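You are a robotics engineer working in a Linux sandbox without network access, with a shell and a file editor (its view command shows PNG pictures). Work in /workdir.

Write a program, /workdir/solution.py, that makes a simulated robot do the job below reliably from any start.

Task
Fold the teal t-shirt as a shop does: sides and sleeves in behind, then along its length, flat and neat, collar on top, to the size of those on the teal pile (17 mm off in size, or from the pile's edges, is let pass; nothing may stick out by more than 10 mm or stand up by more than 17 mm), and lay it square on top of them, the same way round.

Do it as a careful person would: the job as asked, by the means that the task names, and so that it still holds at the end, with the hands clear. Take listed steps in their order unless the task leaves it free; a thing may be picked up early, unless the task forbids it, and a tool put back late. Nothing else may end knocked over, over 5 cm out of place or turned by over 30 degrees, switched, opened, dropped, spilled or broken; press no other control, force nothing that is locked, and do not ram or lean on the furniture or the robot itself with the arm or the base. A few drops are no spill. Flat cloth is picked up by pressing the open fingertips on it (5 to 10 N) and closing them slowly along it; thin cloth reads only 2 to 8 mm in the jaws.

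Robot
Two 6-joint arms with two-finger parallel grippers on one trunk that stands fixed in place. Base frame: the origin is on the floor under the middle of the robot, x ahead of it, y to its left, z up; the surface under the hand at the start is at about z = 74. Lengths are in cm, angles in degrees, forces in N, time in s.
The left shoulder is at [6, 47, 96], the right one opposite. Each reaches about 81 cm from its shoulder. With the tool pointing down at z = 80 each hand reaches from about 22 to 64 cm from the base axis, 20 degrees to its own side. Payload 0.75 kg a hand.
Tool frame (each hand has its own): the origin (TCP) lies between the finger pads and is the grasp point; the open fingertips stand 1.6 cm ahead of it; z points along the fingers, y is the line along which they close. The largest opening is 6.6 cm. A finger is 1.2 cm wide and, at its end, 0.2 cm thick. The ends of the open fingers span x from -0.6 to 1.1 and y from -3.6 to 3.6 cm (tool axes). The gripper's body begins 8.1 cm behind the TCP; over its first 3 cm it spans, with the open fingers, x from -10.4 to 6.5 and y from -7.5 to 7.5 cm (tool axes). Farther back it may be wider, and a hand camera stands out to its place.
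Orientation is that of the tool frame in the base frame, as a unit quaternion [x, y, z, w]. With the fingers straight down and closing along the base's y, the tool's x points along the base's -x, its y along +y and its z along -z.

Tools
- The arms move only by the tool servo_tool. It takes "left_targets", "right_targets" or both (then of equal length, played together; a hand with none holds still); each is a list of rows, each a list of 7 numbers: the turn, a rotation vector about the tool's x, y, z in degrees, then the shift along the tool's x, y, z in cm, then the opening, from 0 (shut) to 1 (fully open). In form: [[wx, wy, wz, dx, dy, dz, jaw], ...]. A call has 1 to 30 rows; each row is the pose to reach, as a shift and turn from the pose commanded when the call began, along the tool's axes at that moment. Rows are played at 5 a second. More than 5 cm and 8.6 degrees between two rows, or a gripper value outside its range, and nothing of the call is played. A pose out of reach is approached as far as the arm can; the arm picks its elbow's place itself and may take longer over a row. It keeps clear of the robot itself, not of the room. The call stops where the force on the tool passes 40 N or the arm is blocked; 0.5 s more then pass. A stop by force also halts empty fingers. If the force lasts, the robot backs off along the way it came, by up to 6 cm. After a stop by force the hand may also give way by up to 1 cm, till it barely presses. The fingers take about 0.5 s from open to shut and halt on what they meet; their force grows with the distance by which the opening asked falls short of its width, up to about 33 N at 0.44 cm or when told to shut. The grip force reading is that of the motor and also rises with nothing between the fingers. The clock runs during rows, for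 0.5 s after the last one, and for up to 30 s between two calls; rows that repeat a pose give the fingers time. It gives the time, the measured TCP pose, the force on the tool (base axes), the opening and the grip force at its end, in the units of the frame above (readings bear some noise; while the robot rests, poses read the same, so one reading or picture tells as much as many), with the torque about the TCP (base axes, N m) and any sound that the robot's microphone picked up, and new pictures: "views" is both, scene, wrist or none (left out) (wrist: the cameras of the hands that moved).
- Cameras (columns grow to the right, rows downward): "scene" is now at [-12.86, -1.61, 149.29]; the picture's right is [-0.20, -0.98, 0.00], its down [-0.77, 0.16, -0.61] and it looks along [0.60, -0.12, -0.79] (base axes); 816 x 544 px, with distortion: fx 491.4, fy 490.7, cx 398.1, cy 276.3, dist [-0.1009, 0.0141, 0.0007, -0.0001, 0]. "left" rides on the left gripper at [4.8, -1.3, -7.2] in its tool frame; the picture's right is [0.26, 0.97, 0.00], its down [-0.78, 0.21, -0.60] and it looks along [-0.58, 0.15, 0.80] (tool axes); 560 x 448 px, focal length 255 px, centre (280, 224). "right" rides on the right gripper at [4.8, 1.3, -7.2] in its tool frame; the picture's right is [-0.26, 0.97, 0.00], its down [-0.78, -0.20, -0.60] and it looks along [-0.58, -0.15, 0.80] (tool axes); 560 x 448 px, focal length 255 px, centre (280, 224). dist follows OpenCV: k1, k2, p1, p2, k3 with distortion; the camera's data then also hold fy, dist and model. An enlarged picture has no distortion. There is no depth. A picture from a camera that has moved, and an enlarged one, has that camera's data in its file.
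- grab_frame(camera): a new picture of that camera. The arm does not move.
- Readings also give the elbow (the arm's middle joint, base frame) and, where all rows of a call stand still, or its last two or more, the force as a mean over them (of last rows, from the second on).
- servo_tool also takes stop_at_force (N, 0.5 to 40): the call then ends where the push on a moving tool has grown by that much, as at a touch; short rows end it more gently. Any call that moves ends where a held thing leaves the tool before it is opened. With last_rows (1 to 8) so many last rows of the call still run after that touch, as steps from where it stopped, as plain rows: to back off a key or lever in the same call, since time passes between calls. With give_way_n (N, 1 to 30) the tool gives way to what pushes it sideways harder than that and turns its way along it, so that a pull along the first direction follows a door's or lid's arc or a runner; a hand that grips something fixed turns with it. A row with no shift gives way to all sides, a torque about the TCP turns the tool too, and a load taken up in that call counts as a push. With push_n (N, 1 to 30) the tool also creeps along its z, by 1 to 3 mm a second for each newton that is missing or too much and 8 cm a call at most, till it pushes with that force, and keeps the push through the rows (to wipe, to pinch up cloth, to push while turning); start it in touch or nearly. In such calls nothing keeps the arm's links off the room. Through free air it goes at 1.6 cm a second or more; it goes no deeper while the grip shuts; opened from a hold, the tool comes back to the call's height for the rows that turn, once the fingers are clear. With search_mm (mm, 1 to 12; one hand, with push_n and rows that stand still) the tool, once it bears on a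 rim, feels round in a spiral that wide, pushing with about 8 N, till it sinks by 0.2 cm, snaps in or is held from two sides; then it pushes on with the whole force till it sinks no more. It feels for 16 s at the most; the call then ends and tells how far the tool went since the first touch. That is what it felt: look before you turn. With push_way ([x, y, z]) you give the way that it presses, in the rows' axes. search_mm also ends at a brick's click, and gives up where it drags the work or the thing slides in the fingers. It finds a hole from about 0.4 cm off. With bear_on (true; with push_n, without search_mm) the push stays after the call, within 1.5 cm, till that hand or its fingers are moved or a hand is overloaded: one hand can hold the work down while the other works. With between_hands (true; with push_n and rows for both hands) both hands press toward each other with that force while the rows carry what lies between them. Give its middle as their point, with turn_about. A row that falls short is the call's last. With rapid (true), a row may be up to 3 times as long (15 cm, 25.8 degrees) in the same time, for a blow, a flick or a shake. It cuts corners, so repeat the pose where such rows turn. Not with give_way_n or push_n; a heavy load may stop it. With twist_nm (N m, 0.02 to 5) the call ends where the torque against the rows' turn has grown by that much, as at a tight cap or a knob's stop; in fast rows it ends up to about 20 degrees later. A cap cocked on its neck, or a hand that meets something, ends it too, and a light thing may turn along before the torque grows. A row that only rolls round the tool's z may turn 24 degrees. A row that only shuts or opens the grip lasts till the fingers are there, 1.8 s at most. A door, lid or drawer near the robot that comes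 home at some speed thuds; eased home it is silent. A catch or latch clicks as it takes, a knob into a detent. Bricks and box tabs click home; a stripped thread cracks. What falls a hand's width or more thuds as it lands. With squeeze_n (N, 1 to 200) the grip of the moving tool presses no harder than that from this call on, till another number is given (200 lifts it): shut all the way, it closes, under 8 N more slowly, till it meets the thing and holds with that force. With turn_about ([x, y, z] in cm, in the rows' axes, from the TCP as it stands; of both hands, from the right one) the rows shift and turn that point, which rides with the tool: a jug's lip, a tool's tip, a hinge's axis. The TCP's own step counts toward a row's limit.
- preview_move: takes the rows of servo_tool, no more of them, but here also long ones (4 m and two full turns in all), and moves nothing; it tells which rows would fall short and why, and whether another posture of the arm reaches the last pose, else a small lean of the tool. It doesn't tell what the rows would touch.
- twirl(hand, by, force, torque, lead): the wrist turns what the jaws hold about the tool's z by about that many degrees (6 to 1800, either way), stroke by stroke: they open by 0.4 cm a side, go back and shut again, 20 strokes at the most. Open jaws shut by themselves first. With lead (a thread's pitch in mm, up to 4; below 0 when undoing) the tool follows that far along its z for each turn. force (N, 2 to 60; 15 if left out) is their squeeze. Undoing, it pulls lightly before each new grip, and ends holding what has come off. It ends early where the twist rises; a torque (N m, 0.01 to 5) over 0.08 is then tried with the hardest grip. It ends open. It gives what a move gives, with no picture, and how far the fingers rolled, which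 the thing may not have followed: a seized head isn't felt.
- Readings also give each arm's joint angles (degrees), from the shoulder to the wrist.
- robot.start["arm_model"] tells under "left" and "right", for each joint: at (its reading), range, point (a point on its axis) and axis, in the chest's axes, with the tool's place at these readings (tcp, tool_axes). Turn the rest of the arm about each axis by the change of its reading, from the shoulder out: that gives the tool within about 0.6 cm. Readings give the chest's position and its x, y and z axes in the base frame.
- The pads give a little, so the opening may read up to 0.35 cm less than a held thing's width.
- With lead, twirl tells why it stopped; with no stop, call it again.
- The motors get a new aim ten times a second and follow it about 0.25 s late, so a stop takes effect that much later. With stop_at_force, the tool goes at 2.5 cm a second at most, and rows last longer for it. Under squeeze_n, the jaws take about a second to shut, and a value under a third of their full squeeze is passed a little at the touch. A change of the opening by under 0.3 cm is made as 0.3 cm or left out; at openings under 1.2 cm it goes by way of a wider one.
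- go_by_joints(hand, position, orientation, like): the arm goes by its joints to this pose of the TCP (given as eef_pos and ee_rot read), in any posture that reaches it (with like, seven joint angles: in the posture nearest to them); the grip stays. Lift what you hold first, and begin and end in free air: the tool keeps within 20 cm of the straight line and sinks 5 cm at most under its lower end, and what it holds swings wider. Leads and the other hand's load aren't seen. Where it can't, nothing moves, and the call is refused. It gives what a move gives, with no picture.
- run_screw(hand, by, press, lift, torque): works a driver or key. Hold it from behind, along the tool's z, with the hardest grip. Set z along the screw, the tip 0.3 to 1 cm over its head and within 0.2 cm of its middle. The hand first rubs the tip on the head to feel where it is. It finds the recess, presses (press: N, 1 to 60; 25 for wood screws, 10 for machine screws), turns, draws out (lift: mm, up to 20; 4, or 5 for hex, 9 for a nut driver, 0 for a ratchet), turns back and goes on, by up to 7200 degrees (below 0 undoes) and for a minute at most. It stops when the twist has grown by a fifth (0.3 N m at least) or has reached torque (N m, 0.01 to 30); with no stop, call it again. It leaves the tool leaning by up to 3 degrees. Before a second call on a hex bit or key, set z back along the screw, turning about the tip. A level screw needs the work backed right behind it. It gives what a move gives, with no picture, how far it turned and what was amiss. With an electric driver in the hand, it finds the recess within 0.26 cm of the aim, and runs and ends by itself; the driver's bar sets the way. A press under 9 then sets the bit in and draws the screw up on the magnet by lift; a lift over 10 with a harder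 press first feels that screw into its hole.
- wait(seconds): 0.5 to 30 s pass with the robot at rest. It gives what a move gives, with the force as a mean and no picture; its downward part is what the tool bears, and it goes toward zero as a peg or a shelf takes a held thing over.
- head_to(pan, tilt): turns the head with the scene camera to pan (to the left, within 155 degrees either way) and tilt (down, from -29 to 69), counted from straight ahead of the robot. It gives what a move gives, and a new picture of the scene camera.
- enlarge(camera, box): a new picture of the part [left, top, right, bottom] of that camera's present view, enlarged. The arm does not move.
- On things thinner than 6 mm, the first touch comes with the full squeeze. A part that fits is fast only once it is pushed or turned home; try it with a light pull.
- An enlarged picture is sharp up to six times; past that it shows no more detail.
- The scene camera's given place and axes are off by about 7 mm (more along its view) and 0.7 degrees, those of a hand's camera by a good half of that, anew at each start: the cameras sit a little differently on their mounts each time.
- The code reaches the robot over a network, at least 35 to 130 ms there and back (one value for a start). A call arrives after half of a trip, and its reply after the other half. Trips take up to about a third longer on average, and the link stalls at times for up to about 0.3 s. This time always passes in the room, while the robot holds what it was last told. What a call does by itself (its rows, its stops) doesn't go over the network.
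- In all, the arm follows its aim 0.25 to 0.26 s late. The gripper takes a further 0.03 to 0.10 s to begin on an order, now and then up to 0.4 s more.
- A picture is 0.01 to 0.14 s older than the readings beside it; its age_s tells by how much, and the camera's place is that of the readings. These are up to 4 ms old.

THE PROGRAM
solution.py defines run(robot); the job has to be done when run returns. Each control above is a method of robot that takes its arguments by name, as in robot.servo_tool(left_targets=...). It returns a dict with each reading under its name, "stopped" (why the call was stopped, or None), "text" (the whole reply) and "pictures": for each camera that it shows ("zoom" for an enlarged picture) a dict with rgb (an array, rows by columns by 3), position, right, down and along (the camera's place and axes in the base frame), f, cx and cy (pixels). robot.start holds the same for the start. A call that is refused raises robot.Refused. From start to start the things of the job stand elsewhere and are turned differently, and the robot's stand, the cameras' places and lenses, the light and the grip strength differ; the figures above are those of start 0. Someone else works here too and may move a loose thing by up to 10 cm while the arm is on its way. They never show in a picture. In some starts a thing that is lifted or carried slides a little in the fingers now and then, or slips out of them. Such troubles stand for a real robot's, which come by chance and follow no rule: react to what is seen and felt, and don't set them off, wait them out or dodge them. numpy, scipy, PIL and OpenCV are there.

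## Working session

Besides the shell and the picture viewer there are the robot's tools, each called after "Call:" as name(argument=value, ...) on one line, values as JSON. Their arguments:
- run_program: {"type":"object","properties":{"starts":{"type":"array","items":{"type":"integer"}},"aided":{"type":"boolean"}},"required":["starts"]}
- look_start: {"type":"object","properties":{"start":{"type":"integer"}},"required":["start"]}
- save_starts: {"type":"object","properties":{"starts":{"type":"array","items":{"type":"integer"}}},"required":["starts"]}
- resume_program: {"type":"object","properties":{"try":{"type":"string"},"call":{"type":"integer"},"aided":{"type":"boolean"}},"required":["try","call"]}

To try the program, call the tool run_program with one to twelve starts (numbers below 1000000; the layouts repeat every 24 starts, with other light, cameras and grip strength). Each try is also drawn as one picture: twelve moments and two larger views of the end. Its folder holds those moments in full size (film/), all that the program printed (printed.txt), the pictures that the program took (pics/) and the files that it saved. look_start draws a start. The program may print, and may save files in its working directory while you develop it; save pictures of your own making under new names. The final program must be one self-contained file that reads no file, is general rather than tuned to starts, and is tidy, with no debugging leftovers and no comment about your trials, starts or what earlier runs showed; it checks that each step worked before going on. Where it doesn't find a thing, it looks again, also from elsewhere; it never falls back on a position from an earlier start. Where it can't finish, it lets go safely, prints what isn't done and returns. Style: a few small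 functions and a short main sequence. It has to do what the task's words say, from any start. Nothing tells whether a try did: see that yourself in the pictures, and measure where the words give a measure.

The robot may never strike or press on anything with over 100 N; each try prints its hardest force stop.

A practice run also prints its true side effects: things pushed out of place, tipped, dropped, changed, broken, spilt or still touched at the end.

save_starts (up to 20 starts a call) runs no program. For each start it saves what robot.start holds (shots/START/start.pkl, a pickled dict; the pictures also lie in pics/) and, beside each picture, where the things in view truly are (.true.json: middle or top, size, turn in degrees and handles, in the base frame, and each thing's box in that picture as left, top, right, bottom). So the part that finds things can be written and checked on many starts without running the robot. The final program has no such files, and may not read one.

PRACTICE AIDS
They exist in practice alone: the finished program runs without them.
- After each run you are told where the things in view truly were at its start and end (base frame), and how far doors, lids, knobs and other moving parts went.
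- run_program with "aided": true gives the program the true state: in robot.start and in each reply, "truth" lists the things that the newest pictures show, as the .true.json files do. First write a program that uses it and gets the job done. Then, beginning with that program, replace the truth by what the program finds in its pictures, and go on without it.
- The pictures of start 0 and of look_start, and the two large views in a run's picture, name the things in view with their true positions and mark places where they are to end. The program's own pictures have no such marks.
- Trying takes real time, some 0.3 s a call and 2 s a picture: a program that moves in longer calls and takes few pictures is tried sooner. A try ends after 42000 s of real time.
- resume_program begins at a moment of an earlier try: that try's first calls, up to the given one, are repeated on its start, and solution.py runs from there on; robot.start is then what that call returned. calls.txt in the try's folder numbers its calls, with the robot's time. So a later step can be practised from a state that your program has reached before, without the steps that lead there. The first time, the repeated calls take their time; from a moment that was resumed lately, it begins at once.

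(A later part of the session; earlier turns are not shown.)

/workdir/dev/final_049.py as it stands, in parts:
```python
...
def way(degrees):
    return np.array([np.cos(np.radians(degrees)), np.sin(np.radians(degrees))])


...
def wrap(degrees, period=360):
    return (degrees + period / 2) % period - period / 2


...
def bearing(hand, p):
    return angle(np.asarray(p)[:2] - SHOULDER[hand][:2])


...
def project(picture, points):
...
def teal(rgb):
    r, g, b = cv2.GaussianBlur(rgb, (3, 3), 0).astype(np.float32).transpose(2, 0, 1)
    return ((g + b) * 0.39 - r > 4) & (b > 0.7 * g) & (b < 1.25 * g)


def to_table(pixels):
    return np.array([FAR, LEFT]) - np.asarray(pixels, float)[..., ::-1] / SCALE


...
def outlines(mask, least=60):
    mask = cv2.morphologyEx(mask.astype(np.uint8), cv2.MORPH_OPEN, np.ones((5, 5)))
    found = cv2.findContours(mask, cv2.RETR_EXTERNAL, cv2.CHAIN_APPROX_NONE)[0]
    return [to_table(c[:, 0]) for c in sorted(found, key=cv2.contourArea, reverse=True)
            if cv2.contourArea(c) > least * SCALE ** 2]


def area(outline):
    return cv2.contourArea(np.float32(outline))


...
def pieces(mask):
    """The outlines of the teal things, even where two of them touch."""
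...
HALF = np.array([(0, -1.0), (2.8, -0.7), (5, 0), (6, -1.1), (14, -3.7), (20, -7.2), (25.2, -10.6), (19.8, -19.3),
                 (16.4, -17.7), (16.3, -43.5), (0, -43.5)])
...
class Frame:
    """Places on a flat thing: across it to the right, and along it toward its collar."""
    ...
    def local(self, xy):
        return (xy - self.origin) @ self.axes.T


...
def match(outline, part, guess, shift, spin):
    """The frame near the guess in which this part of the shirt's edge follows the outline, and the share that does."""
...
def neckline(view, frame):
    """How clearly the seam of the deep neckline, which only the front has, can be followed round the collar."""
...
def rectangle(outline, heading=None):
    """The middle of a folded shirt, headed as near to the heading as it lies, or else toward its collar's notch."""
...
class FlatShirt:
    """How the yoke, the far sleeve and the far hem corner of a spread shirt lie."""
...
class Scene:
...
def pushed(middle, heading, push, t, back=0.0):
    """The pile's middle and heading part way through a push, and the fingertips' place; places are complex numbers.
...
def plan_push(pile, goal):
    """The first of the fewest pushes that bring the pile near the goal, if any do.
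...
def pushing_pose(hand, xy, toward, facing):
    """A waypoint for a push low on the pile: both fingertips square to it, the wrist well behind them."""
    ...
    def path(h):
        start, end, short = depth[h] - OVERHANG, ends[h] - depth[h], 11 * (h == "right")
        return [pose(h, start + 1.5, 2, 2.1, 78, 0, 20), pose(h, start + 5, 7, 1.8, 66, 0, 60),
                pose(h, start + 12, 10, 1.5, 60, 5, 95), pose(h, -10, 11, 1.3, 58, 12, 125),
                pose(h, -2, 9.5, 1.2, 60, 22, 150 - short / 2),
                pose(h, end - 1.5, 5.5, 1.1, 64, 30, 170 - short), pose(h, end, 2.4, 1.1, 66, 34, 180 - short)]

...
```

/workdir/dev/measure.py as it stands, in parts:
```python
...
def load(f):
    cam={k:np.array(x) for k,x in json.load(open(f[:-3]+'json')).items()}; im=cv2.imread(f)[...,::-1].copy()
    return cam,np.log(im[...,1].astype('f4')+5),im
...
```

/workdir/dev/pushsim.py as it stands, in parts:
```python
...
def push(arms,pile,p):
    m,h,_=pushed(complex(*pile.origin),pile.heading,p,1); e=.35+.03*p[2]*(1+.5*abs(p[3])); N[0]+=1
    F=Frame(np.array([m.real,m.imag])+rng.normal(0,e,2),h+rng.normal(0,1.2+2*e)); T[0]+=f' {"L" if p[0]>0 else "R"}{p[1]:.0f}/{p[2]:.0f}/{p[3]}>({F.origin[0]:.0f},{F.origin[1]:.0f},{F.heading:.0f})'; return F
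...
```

View /workdir/tmp/a.png

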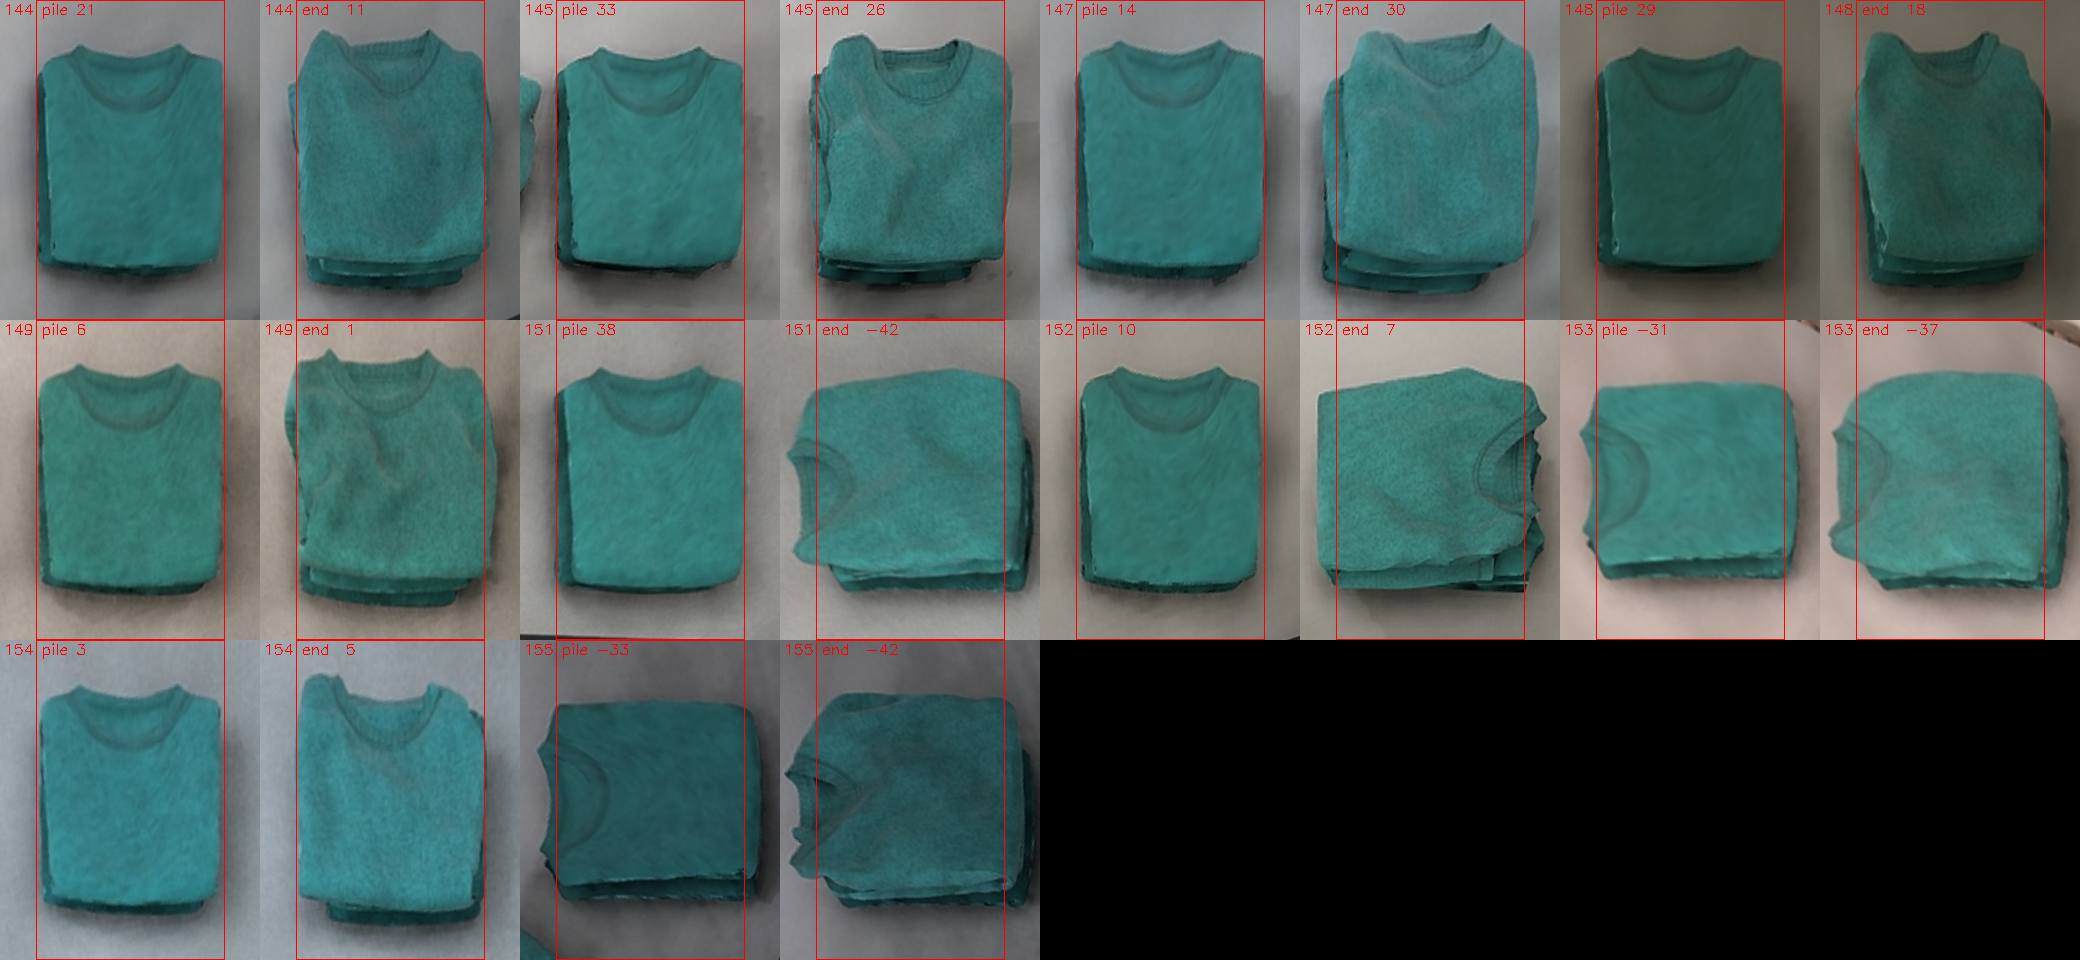

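View /workdir/runs/049_start152/film.png

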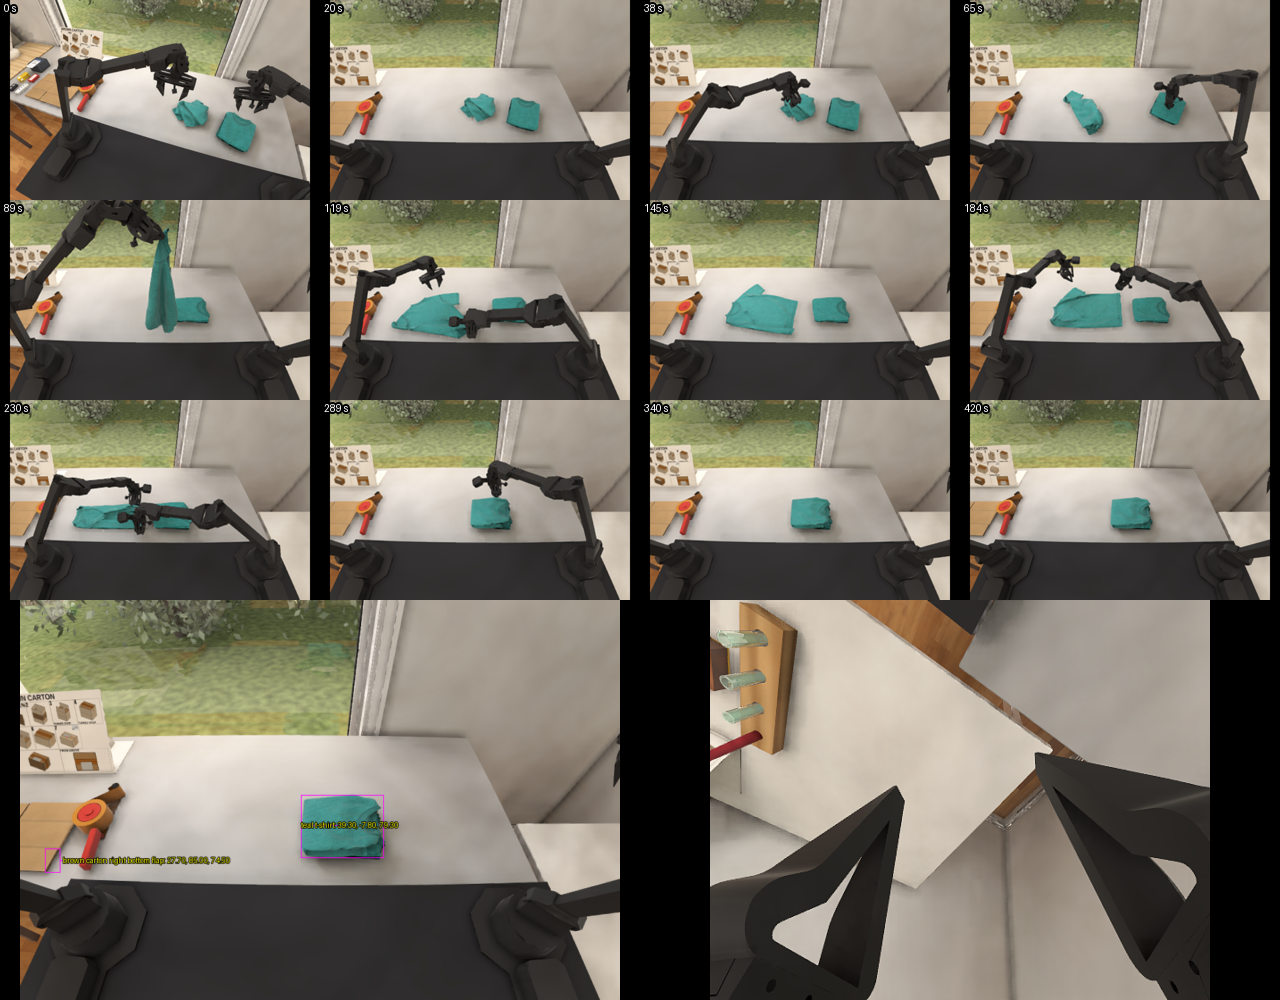

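```bash
cd /workdir && cat > dev/flats.py <<'E'
"""re-reads the zoom pictures of unaided runs and lists the spread shirts in them"""
import sys,glob,json,cv2,numpy as np
from multiprocessing import Pool
sys.path.insert(0,'/workdir/dev')
import final_049 as P
np.set_printoptions(suppress=True,precision=2,linewidth=200)
xy=P.to_table(np.stack(np.meshgrid(np.arange(1360),np.arange(740)),-1))
def one(f):
    cam={k:np.array(x) for k,x in json.load(open(f[:-3]+'json')).items()}
    if cam['f']>700 or abs(cam['right'][0])>.05: return
    p=P.project(cam,np.dstack([xy,xy[...,0]*0+74.3])).astype('f4'); v=cv2.remap(cv2.imread(f),p[...,0],p[...,1],cv2.INTER_LINEAR)[...,::-1].copy()
    os_=P.outlines(P.teal(v),120)
    if not os_: return
    o=max(os_,key=lambda o:o[:,1].max())
    if not 900<P.area(o)<1500: return
    whole,_=P.match(o,P.YOKE|P.SLEEVE,P.Frame((43,41),84),16,24); T,top=P.match(o,P.YOKE,whole,4,9); L,low=P.match(o,P.CORNER,whole,16,39); S,sl=P.match(o,P.SLEEVE,T,7,21)
    if T.heading<68 or top<.6: return
    s=P.FlatShirt(v,o); c=T.local(L(P.HALF[-2]))-P.HALF[-2]; tip=np.max((o-S(22.2,-11.5))@P.way(T.heading-80))
    txt=f"{f[14:17]}/{f[-12:-9]} {'UP  ' if s.face_up else 'down'} face {P.neckline(v,T):.3f} sh {top:.2f} {low:.2f} {sl:.2f} skew {L.heading-T.heading:5.1f} sleeve {S.heading-T.heading:4.0f} corner {c} area {P.area(o):.0f} umin {T.local(o)[:,0].min():.1f} tip {tip:.2f} spread {int(s.spread)} neat {int(s.neat)}"
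    im=np.clip(v[170:720,170:720,::-1]*1.2,0,255).astype('u1'); cv2.putText(im,txt[:12]+f' n{int(s.neat)}',(5,30),0,1,(0,0,255),2)
    return txt,im,s.face_up
if __name__=='__main__':
    fs=[f for d in sys.argv[1:] for f in sorted(glob.glob(d+'/pics/*_zoom.png'),key=lambda f:int(f.split('/')[-1].split('_')[0]))]
    R=[r for r in Pool(4).map(one,fs) if r]
    for r in R: print(r[0])
    T=[cv2.resize(r[1],(400,400),interpolation=cv2.INTER_AREA) for r in R if not r[2]]; T+=[T[0]*0]*(-len(T)%5)
    cv2.imwrite('/workdir/tmp/a.jpg',np.vstack([np.hstack(T[i:i+5]) for i in range(0,len(T),5)]))
E
time python3 dev/flats.py runs/049_start{146,150,144,149}; for s in 037_start134 037_start136 049_start148 049_start152; do echo $s; grep -n -B5 -m1 go_by_joints runs/$s/calls.txt | cut -d- -f2- | tr '\n' ';'; tail -1 runs/$s/calls.txt; done
```

```text
146/311 UP   face 0.075 sh 0.90 1.00 0.97 skew  -2.7 sleeve   -5 corner [-3.18 -0.57] area 1272 umin -15.7 tip 2.69 spread 1 neat 0
146/329 down face 0.011 sh 0.98 1.00 0.97 skew  -0.2 sleeve   -0 corner [-0.09 -0.24] area 1066 umin -8.1 tip 2.45 spread 1 neat 1
146/349 UP   face 0.073 sh 1.00 1.00 1.00 skew   0.2 sleeve   -1 corner [0.55 0.34] area 1285 umin -15.2 tip 2.97 spread 1 neat 0
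146/368 down face 0.012 sh 0.95 1.00 1.00 skew   1.6 sleeve   -2 corner [0.74 0.62] area 1004 umin -7.6 tip 2.37 spread 1 neat 0
146/380 UP   face 0.073 sh 0.98 1.00 1.00 skew   0.1 sleeve   -5 corner [-1.76  1.06] area 1256 umin -15.6 tip 2.99 spread 1 neat 0
146/399 down face 0.013 sh 0.95 1.00 1.00 skew  10.5 sleeve    5 corner [4.42 3.04] area 983 umin -7.1 tip 2.20 spread 1 neat 0
146/411 down face 0.031 sh 0.90 1.00 1.00 skew   7.8 sleeve   -3 corner [0.37 5.19] area 1182 umin -13.7 tip 2.84 spread 0 neat 0
146/429 down face 0.012 sh 0.98 1.00 1.00 skew  25.2 sleeve   -3 corner [6.44 7.28] area 986 umin -8.8 tip 2.23 spread 0 neat 0
146/562 UP   face 0.067 sh 1.00 1.00 0.95 skew -14.5 sleeve    0 corner [-5.6   1.42] area 1028 umin -10.7 tip 2.98 spread 1 neat 0
146/579 down face 0.009 sh 0.98 0.95 0.97 skew   6.5 sleeve   -2 corner [-1.02  0.87] area 1113 umin -11.3 tip 2.82 spread 1 neat 1
146/591 UP   face 0.073 sh 1.00 1.00 0.97 skew   1.9 sleeve  -11 corner [-0.86  0.35] area 1249 umin -13.8 tip 2.37 spread 1 neat 0
146/608 down face 0.009 sh 1.00 0.97 1.00 skew   2.5 sleeve   -2 corner [1.05 1.39] area 1015 umin -7.9 tip 2.74 spread 1 neat 0
146/620 UP   face 0.071 sh 0.76 1.00 0.97 skew   3.8 sleeve  -13 corner [-2.24  2.96] area 1210 umin -15.5 tip 2.41 spread 1 neat 0
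146/637 down face 0.014 sh 0.93 1.00 1.00 skew   7.4 sleeve   -3 corner [2.77 3.65] area 922 umin -5.9 tip 2.64 spread 1 neat 0
146/650 UP   face 0.038 sh 0.88 0.97 1.00 skew  10.9 sleeve   -7 corner [1.56 6.47] area 1160 umin -13.0 tip 2.99 spread 0 neat 0
146/651 UP   face 0.037 sh 0.88 0.97 1.00 skew  10.5 sleeve   -7 corner [1.66 6.42] area 1160 umin -12.9 tip 3.02 spread 0 neat 0
146/667 UP   face 0.043 sh 0.88 1.00 1.00 skew  10.1 sleeve   -7 corner [1.57 6.38] area 1160 umin -13.0 tip 3.02 spread 0 neat 0
150/117 UP   face 0.069 sh 1.00 0.97 1.00 skew -14.3 sleeve   -1 corner [-6.29  0.35] area 1096 umin -12.3 tip 2.64 spread 1 neat 0
150/137 down face 0.009 sh 0.98 0.95 0.93 skew   6.3 sleeve   -7 corner [0.97 0.18] area 1112 umin -9.0 tip 1.89 spread 1 neat 1
150/150 UP   face 0.062 sh 0.95 0.97 1.00 skew  -2.5 sleeve   -1 corner [-0.99 -0.32] area 1248 umin -14.3 tip 2.58 spread 1 neat 0
150/171 down face 0.008 sh 0.86 1.00 0.97 skew   2.9 sleeve   -2 corner [0.65 0.59] area 1033 umin -8.1 tip 2.64 spread 1 neat 0
150/183 UP   face 0.061 sh 0.98 1.00 0.97 skew   1.8 sleeve  -10 corner [0.39 1.45] area 1263 umin -15.2 tip 2.78 spread 1 neat 0
150/203 down face -0.004 sh 0.90 1.00 1.00 skew   5.9 sleeve   -2 corner [1.54 2.45] area 960 umin -7.5 tip 2.16 spread 1 neat 0
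150/215 UP   face 0.036 sh 1.00 1.00 1.00 skew   7.8 sleeve   -8 corner [3.11 4.18] area 1176 umin -13.1 tip 2.64 spread 1 neat 0
150/234 down face 0.010 sh 0.86 1.00 0.85 skew   5.0 sleeve   -2 corner [1.2  3.23] area 976 umin -9.8 tip 1.84 spread 1 neat 0
150/580 down face 0.008 sh 0.83 0.93 1.00 skew -33.5 sleeve   -1 corner [-9.67  3.14] area 992 umin -12.0 tip 2.83 spread 1 neat 0
150/592 UP   face 0.070 sh 0.98 1.00 0.97 skew  -0.6 sleeve   -3 corner [-2.2   0.85] area 1267 umin -16.1 tip 2.56 spread 1 neat 0
150/609 down face 0.015 sh 0.98 1.00 0.95 skew  -0.7 sleeve    5 corner [-1.59 -0.1 ] area 1092 umin -10.2 tip 1.83 spread 1 neat 1
150/629 UP   face 0.069 sh 0.93 0.95 0.97 skew  -2.3 sleeve   -1 corner [-0.59  0.29] area 1307 umin -15.7 tip 2.55 spread 1 neat 0
150/647 down face 0.008 sh 0.98 1.00 0.93 skew  -0.0 sleeve    9 corner [-2.04  0.3 ] area 998 umin -8.3 tip 1.94 spread 1 neat 0
150/658 UP   face 0.064 sh 0.95 0.93 0.95 skew   0.3 sleeve   -5 corner [-1.54  1.7 ] area 1203 umin -14.3 tip 2.76 spread 1 neat 0
150/676 down face 0.009 sh 0.93 1.00 1.00 skew   1.8 sleeve   -1 corner [-0.18  0.7 ] area 1023 umin -8.1 tip 2.53 spread 1 neat 0
150/687 UP   face 0.065 sh 0.98 0.90 0.97 skew   2.6 sleeve   -9 corner [-2.21  2.84] area 1200 umin -15.5 tip 2.55 spread 1 neat 0
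150/705 UP   face 0.064 sh 0.98 0.90 0.97 skew   2.2 sleeve   -9 corner [-2.27  2.74] area 1200 umin -15.5 tip 2.56 spread 1 neat 0
144/238 UP   face 0.073 sh 0.98 1.00 0.93 skew -12.3 sleeve   -9 corner [-6.3   0.77] area 1099 umin -12.8 tip 2.85 spread 1 neat 0
144/257 down face 0.010 sh 1.00 0.97 1.00 skew   5.4 sleeve   -0 corner [1.91 0.78] area 1164 umin -10.2 tip 2.56 spread 1 neat 1
149/090 down face 0.013 sh 0.74 1.00 1.00 skew  -3.5 sleeve   29 corner [-7.2  10.18] area 923 umin -21.6 tip 2.59 spread 0 neat 0
149/094 down face 0.013 sh 0.74 1.00 0.97 skew  -4.6 sleeve   28 corner [-7.25  9.98] area 997 umin -22.9 tip 2.72 spread 0 neat 0
149/250 UP   face 0.070 sh 1.00 0.97 1.00 skew  -1.4 sleeve   -3 corner [-3.03  0.98] area 1181 umin -15.6 tip 2.64 spread 1 neat 0
149/269 down face 0.010 sh 1.00 0.97 1.00 skew   4.8 sleeve   -3 corner [1.34 0.92] area 1066 umin -8.4 tip 2.22 spread 1 neat 1
037_start134
123 218.7 s servo_tool;124 220.1 s servo_tool;125 221.5 s servo_tool;126 222.7 s servo_tool;127 225.0 s servo_tool;128:128 225.8 s go_by_joints;198 340.5 s enlarge
037_start136
138 245.2 s servo_tool;139 246.6 s servo_tool;140 248.0 s servo_tool;141 249.2 s servo_tool;142 251.6 s servo_tool;143:143 252.4 s go_by_joints;216 368.3 s enlarge
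049_start148
208 377.4 s servo_tool;209 379.1 s servo_tool;210 381.9 s servo_tool;211 382.8 s servo_tool;212 386.1 s servo_tool;213:213 387.0 s go_by_joints;232 422.9 s enlarge
049_start152
132 233.2 s enlarge;133 235.0 s servo_tool;134 235.8 s servo_tool;135 237.8 s servo_tool;136 241.1 s servo_tool;137:137 241.8 s go_by_joints;253 419.8 s enlarge
real	0m17.292s
user	0m28.626s
sys	0m4.869s
```

View /workdir/tmp/a.jpg

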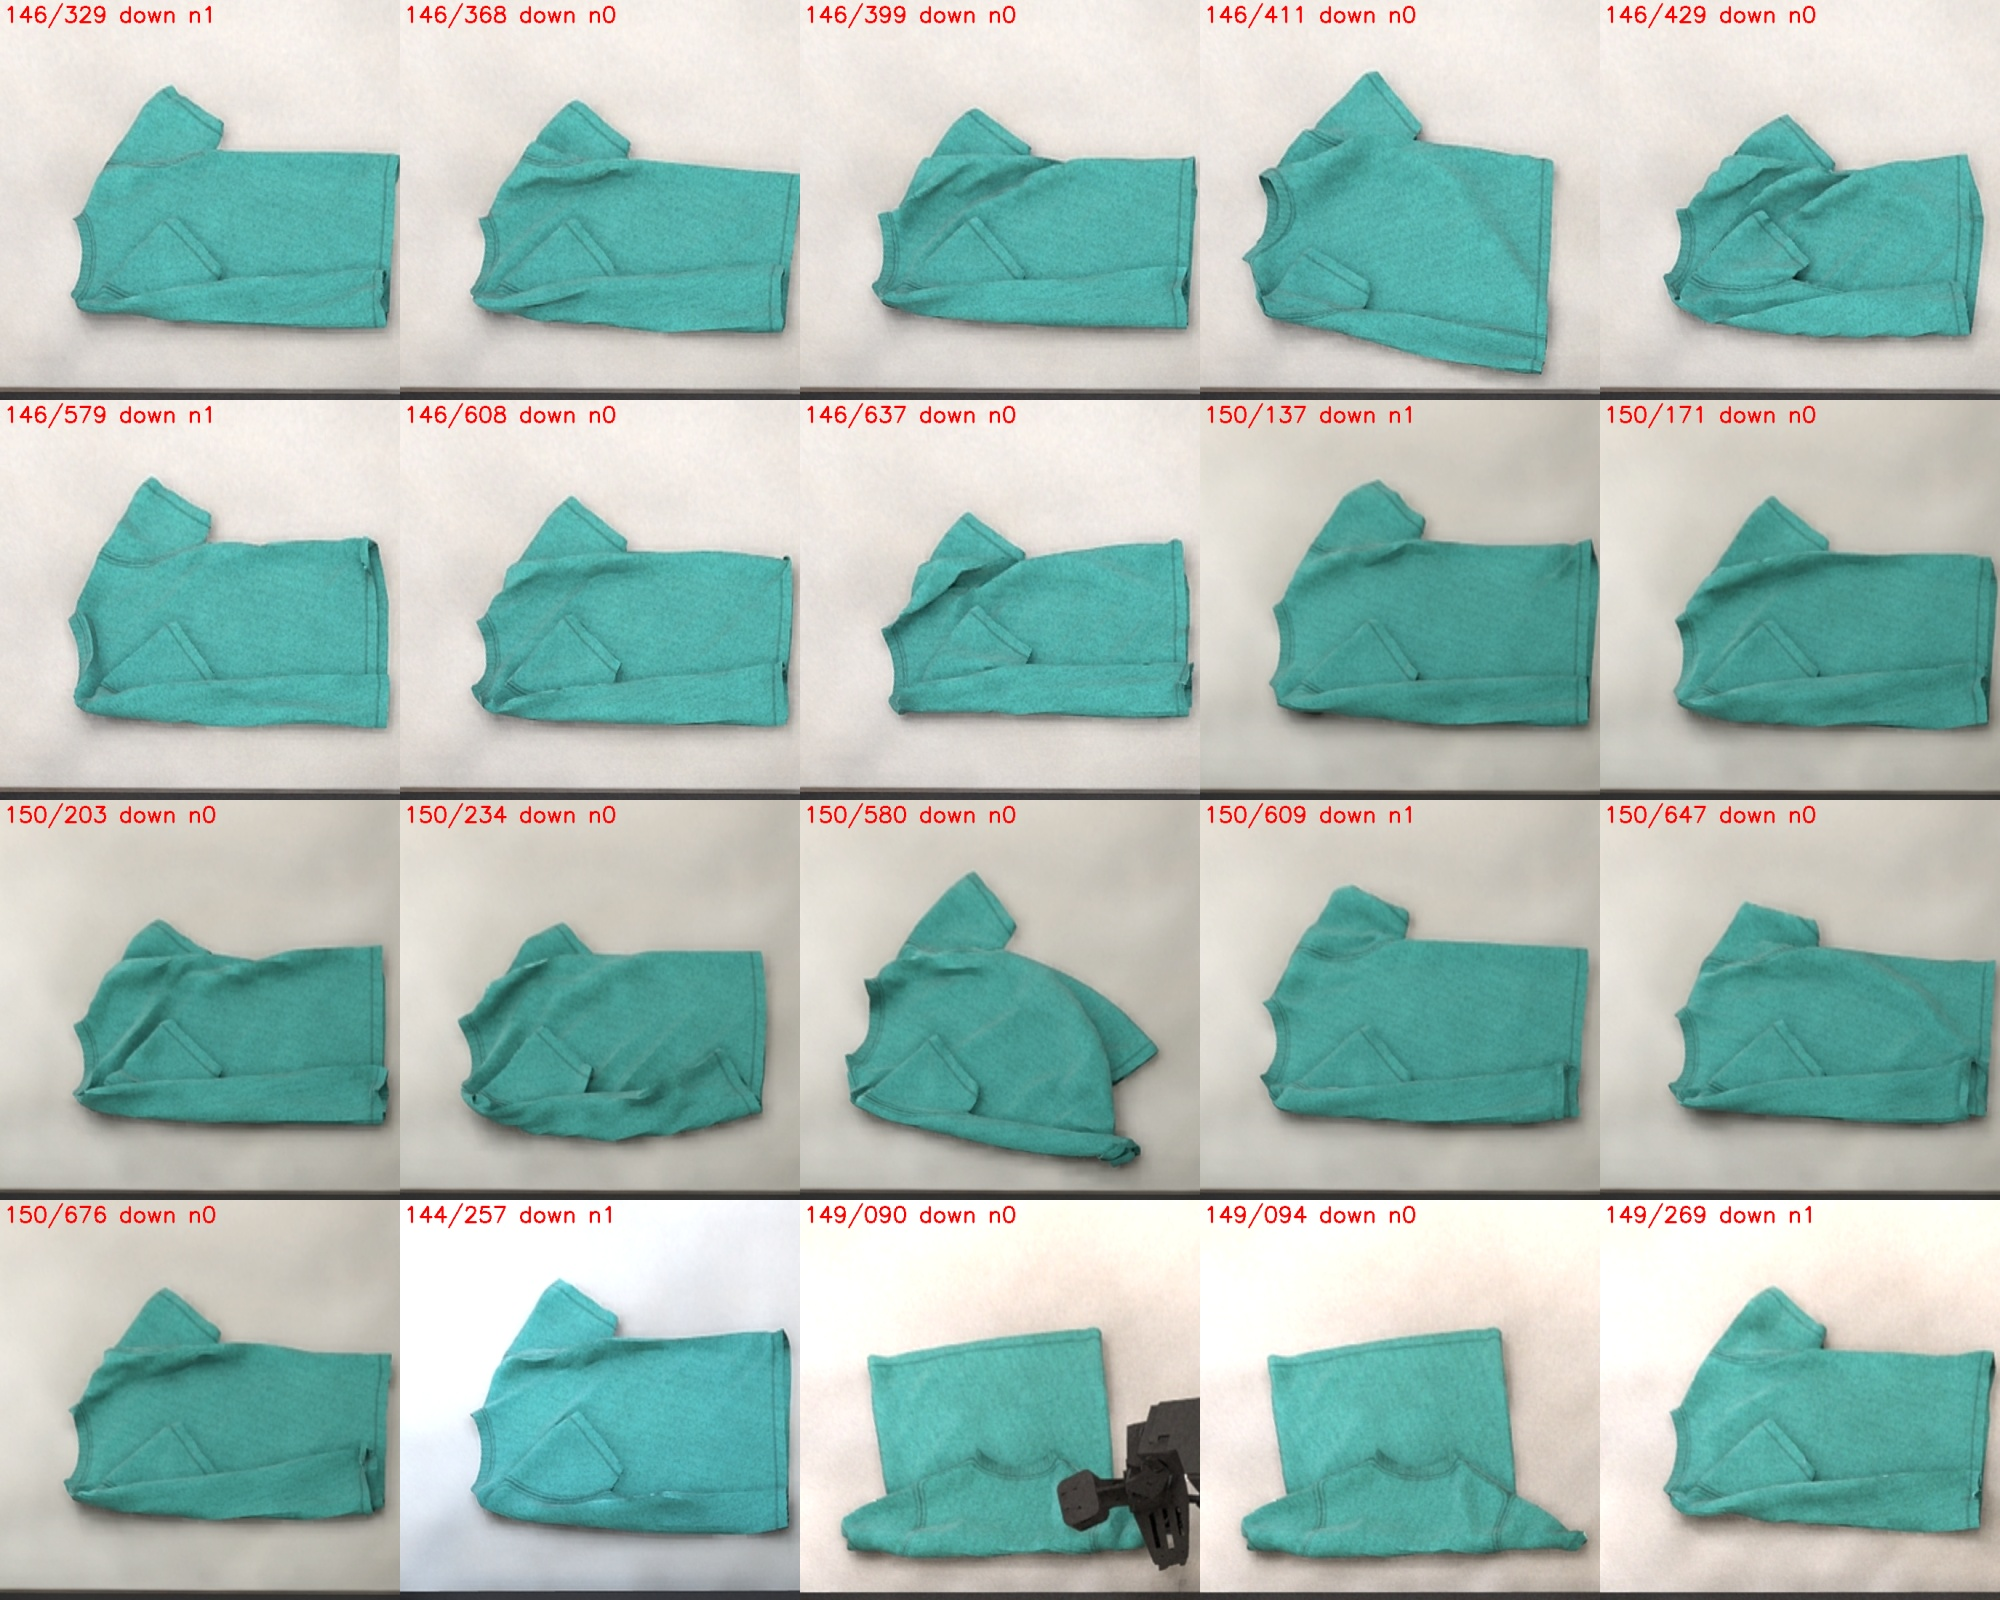

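```bash
cd /workdir && cat > dev/pushwhy.py <<'E'
import sys,glob,json,cv2,numpy as np
sys.path.insert(0,'/workdir/dev')
import final_049 as P
from final_049 import *
np.set_printoptions(suppress=True,precision=1,linewidth=200)
xy=P.to_table(np.stack(np.meshgrid(np.arange(1360),np.arange(740)),-1))
def view(f):
    cam={k:np.array(x) for k,x in json.load(open(f[:-3]+'json')).items()}
    if cam['f']>700 or abs(cam['right'][0])>.05: return None
    p=project(cam,np.dstack([xy,xy[...,0]*0+74.3])).astype('f4'); return cv2.remap(cv2.imread(f),p[...,0],p[...,1],cv2.INTER_LINEAR)[...,::-1].copy(),cam['position']
def raised(o,c,h): return o+(c[:2]-o)*(h-.3)/(c[2]-74)
for d in sys.argv[1:]:
    fs=sorted(glob.glob(d+'/pics/*_zoom.png'),key=lambda f:int(f.split('/')[-1].split('_')[0]))
    v,c=next(r for r in map(view,fs) if r); home=rectangle(raised(sorted(pieces(teal(v))[:2],key=squareness)[-1],c,2.1)); print(d,'home',home.origin,round(home.heading))
    h=-89; last=None
    for f in fs[-15:]:
        r=view(f)
        if not r: continue
        os_=outlines(teal(r[0]),300)
        if len(os_)!=1 or area(os_[0])>720: continue
        F=rectangle(raised(os_[0],r[1],4.7),h); h=F.heading; push=plan_push(F,home); s=f'  {f[-12:-9]} {F.origin} {h:.0f} {push}'
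        if push is not None:
            hand="left" if push[0]>0 else "right"
            st=[pushed(complex(*F.origin),F.heading,push,t,b) for t,b in ((0,3.5),(0,1.5),*((t,0) for t in np.linspace(0,1,6)),(1,2.5))]
            tips=[(np.array([t.real,t.imag]),hh+push[1]) for _,hh,t in st]; facing=180*(abs(wrap(tips[5][1]-bearing(hand,tips[5][0])))>90)
            for k in (0,1,7):
                p,R,_=pushing_pose(hand,*tips[k],facing); s+=f' | tip {p-[0,0,74]} z{R[:,2].round(2)*10} x{R[:,0]*10}' if k==0 else f' | {p-[0,0,74]}'
        print(s)
E
python3 dev/pushwhy.py runs/049_start152 runs/049_start148 runs/049_start144 runs/037_start134 runs/037_start136
```

```text
runs/049_start152 home [ 40.5 -28.4] -18
  213 [39.5 -8.4] -92 [ 1.   0.  12.   2.2] | tip [35.3  6.   0.3] z[-0.1 -3.1 -9.5] x[ 0.4  9.5 -3.1] | [35.2  4.   0.3] | [ 33.  -12.3   0.3]
  214 [39.5 -8.4] -92 [ 1.   0.  15.   2.2] | tip [35.3  6.   0.3] z[-0.1 -3.1 -9.5] x[ 0.4  9.5 -3.1] | [35.2  4.   0.3] | [ 33.6 -16.1   0.4]
  221 [39.5 -8.5] -92 [1.  0.  8.  1.1] | tip [37.7  5.9  0.3] z[-0.1 -3.1 -9.5] x[ 0.4  9.5 -3.1] | [37.6  3.9  0.3] | [36.2 -6.   0.3]
  228 [39.5 -8.4] -92 [1.  0.  8.  1.1] | tip [37.7  5.9  0.3] z[-0.1 -3.1 -9.5] x[ 0.4  9.5 -3.1] | [37.6  3.9  0.3] | [36.2 -6.   0.3]
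  234 [39.5 -8.4] -92 [ 1.   0.  12.   2.2] | tip [35.3  6.   0.3] z[-0.1 -3.1 -9.5] x[ 0.4  9.5 -3.1] | [35.2  4.   0.3] | [ 33.  -12.3   0.3]
  241 [39.5 -8.4] -92 [1. 0. 4. 0.] | tip [40.   5.9  0.3] z[-0.1 -3.1 -9.5] x[ 0.4  9.5 -3.1] | [40.   3.9  0.3] | [39.7 -1.6  0.3]
  247 [39.5 -8.4] -92 [1. 0. 4. 0.] | tip [40.   5.8  0.3] z[-0.1 -3.1 -9.5] x[ 0.4  9.5 -3.1] | [40.   3.8  0.3] | [39.8 -1.7  0.3]
  254 [39.5 -8.5] -92 [1. 0. 4. 0.] | tip [40.   5.8  0.3] z[-0.1 -3.1 -9.5] x[ 0.4  9.5 -3.1] | [40.   3.8  0.3] | [39.8 -1.7  0.3]
  260 [39.5 -8.4] -92 [ 1.   0.  12.   2.2] | tip [35.3  6.   0.3] z[-0.1 -3.1 -9.5] x[ 0.4  9.5 -3.1] | [35.2  4.   0.3] | [ 33.  -12.3   0.3]
  267 [39.5 -8.4] -92 [ 1.   0.  15.   2.2] | tip [35.3  6.   0.3] z[-0.1 -3.1 -9.5] x[ 0.4  9.5 -3.1] | [35.2  4.   0.3] | [ 33.6 -16.1   0.4]
  273 [39.5 -8.4] -92 [ 1.   0.  12.   2.2] | tip [35.3  6.   0.3] z[-0.1 -3.1 -9.5] x[ 0.4  9.5 -3.1] | [35.2  4.   0.3] | [ 33.  -12.3   0.3]
  280 [39.5 -8.4] -92 [ 1.   0.  15.   2.2] | tip [35.3  6.   0.3] z[-0.1 -3.1 -9.5] x[ 0.4  9.5 -3.1] | [35.2  4.   0.3] | [ 33.6 -16.1   0.4]
  286 [39.5 -8.4] -92 [1. 0. 4. 0.] | tip [40.   5.8  0.3] z[-0.1 -3.1 -9.5] x[ 0.4  9.5 -3.1] | [40.   3.8  0.3] | [39.7 -1.7  0.3]
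  292 [39.5 -8.4] -92 [1.  0.  8.  1.1] | tip [37.7  5.9  0.3] z[-0.1 -3.1 -9.5] x[ 0.4  9.5 -3.1] | [37.6  3.9  0.3] | [36.2 -6.   0.3]
runs/049_start148 home [ 45.1 -30.9] 1
  197 [35.4  5.6] -87 [ 1.   0.  18.   1.1] | tip [32.4 19.8  0.8] z[ 0.1 -3.1 -9.5] x[-0.4  9.5 -3.1] | [32.5 17.8  0.8] | [32.9 -2.9  0.3]
  243 [37.6 -9.4] -93 [-1.   0.  22.   2.2] | tip [33.6  5.1  1.3] z[ 3.8 -1.2 -9.2] x[-0.9 -9.9  1. ] | [33.5  3.1  1.1] | [ 34.6 -25.7   0.9]
  244 [37.6 -9.4] -93 [-1.   0.  22.   2.2] | tip [33.6  5.1  1.3] z[ 3.8 -1.2 -9.2] x[-0.9 -9.9  1. ] | [33.5  3.1  1.1] | [ 34.6 -25.7   0.9]
  252 [ 39.6 -19.7] -74 [-1.   0.  15.   2.2] | tip [31.1 -7.3  0.4] z[ 0.9 -3.  -9.5] x[ 2.6 -9.1  3.1] | [31.6 -9.2  0.5] | [ 36.4 -28.9   0.9]
  259 [ 48.7 -31.8] -41 [ -1.  270.   12.    2.2] | tip [ 54.3 -19.3   0.8] z[ 0.4 -2.7 -9.6] x[-6.7 -7.2  1.7] | [ 53.  -20.8   0.2] | [ 41.8 -32.1   0.8]
  265 [ 43. -46.] -6 [-1. 90. 15.  0.] | tip [ 41.6 -59.1   0.8] z[ 0.3  3.1 -9.5] x[-1.  -9.5 -3.1] | [ 41.8 -57.1   0.9] | [ 43.6 -40.7   0.8]
  272 [ 43.9 -30.4] -10 None
runs/049_start144 home [ 39.5 -35.9] -13
  295 [39.9  9.6] -90 [ 1.  0. 22.  0.] | tip [39.8 23.9  0.7] z[ 0.  -3.1 -9.5] x[-0.1  9.5 -3.1] | [39.8 21.9  0.6] | [39.9 -1.6  0.3]
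  344 [ 38.5 -11.1] -92 [-1.   0.  22.   2.2] | tip [34.3  3.4  1.2] z[ 3.6 -1.9 -9.1] x[-1.  -9.8  1.6] | [34.2  1.4  0.6] | [ 35.7 -27.4   0.9]
  345 [ 38.5 -11.1] -92 [-1.   0.  22.   2.2] | tip [34.3  3.3  1.2] z[ 3.6 -1.9 -9.1] x[-1.  -9.8  1.6] | [34.2  1.3  0.6] | [ 35.7 -27.5   0.9]
  351 [ 45.3 -27.7] -52 [ -1.  270.   10.    2.7] | tip [ 52.8 -15.8   0.1] z[ -0.5  -0.4 -10. ] x[-7.8 -6.2  0.7] | [ 51.2 -17.1   0.2] | [ 38.9 -24.8   0.7]
  358 [ 39.1 -35.5] -24 None
runs/037_start134 home [ 44.3 -24.5] -13
  164 [38.1 12.3] -89 [ 1.  0. 22.  0.] | tip [37.8 26.6  0.8] z[ 0.1 -3.1 -9.5] x[-0.2  9.5 -3.1] | [37.8 24.6  0.8] | [38.3  1.1  0.3]
  205 [38.3 -8.9] -91 [1.  0.  4.  2.2] | tip [33.9  5.5  0.3] z[-0.1 -3.1 -9.5] x[ 0.2  9.5 -3.1] | [33.9  3.5  0.3] | [32.4 -2.8  0.3]
  206 [38.4 -8.8] -91 [1.  0.  4.  2.2] | tip [34.   5.6  0.3] z[-0.1 -3.1 -9.5] x[ 0.2  9.5 -3.1] | [34.   3.6  0.3] | [32.5 -2.7  0.3]
  213 [ 40.1 -18.7] -71 [-1.   0.  15.   2.2] | tip [31.  -6.7  0.4] z[ 1.  -2.9 -9.5] x[ 3.1 -9.   3.1] | [31.6 -8.6  0.5] | [ 37.5 -28.    0.9]
  219 [ 48.7 -31.8] -43 [ -1.  180.    8.    2.2] | tip [ 63.6 -39.1   0.7] z[-0.1  2.4 -9.7] x[-7.5  6.4  1.7] | [ 62.2 -37.8   0.4] | [ 55.3 -28.3   0.3]
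  226 [ 42.6 -27.9] -31 [-1.  90.   2.5  2.7] | tip [ 39.9 -41.6   1. ] z[ 1.6  2.7 -9.5] x[-4.8 -8.2 -3.1] | [ 40.9 -39.9   0.9] | [ 44.1 -36.4   0.8]
  233 [ 44.1 -25.5] -24 None
runs/037_start136 home [ 41.4 -31.5] 5
  226 [39.2 -9.9] -94 [ 1.   0.  15.   1.1] | tip [37.9  4.6  0.3] z[-0.2 -3.1 -9.5] x[ 0.7  9.5 -3.1] | [37.8  2.6  0.3] | [ 35.6 -14.8   0.4]
  227 [39.2 -9.9] -94 [1.  0.  8.  2.2] | tip [35.6  4.8  0.3] z[-0.2 -3.1 -9.5] x[ 0.7  9.5 -3.1] | [35.4  2.8  0.3] | [32.8 -8.4  0.3]
  234 [ 41.7 -20.8] -68 [-1.   0.  15.   1.1] | tip [34.2 -8.4  0.4] z[ 1.2 -2.9 -9.5] x[ 3.5 -8.8  3.1] | [ 34.9 -10.2   0.4] | [ 40.7 -26.7   0.7]
  241 [ 47.4 -28.9] -47 [ -1.  270.   15.    2.2] | tip [ 54.4 -17.1   0.3] z[ -0.  -1. -10.] x[-7.4 -6.7  0.7] | [ 53.  -18.5   0.2] | [ 38.3 -31.5   0.9]
  247 [ 41.8 -39.7] -9 [-1.  90.   8.   2.7] | tip [ 44.4 -53.5   0.8] z[ 0.5  3.1 -9.5] x[-1.5 -9.4 -3.1] | [ 44.7 -51.5   0.8] | [ 48.3 -40.2   0.6]
  254 [ 41.8 -31.9] 13 None
```

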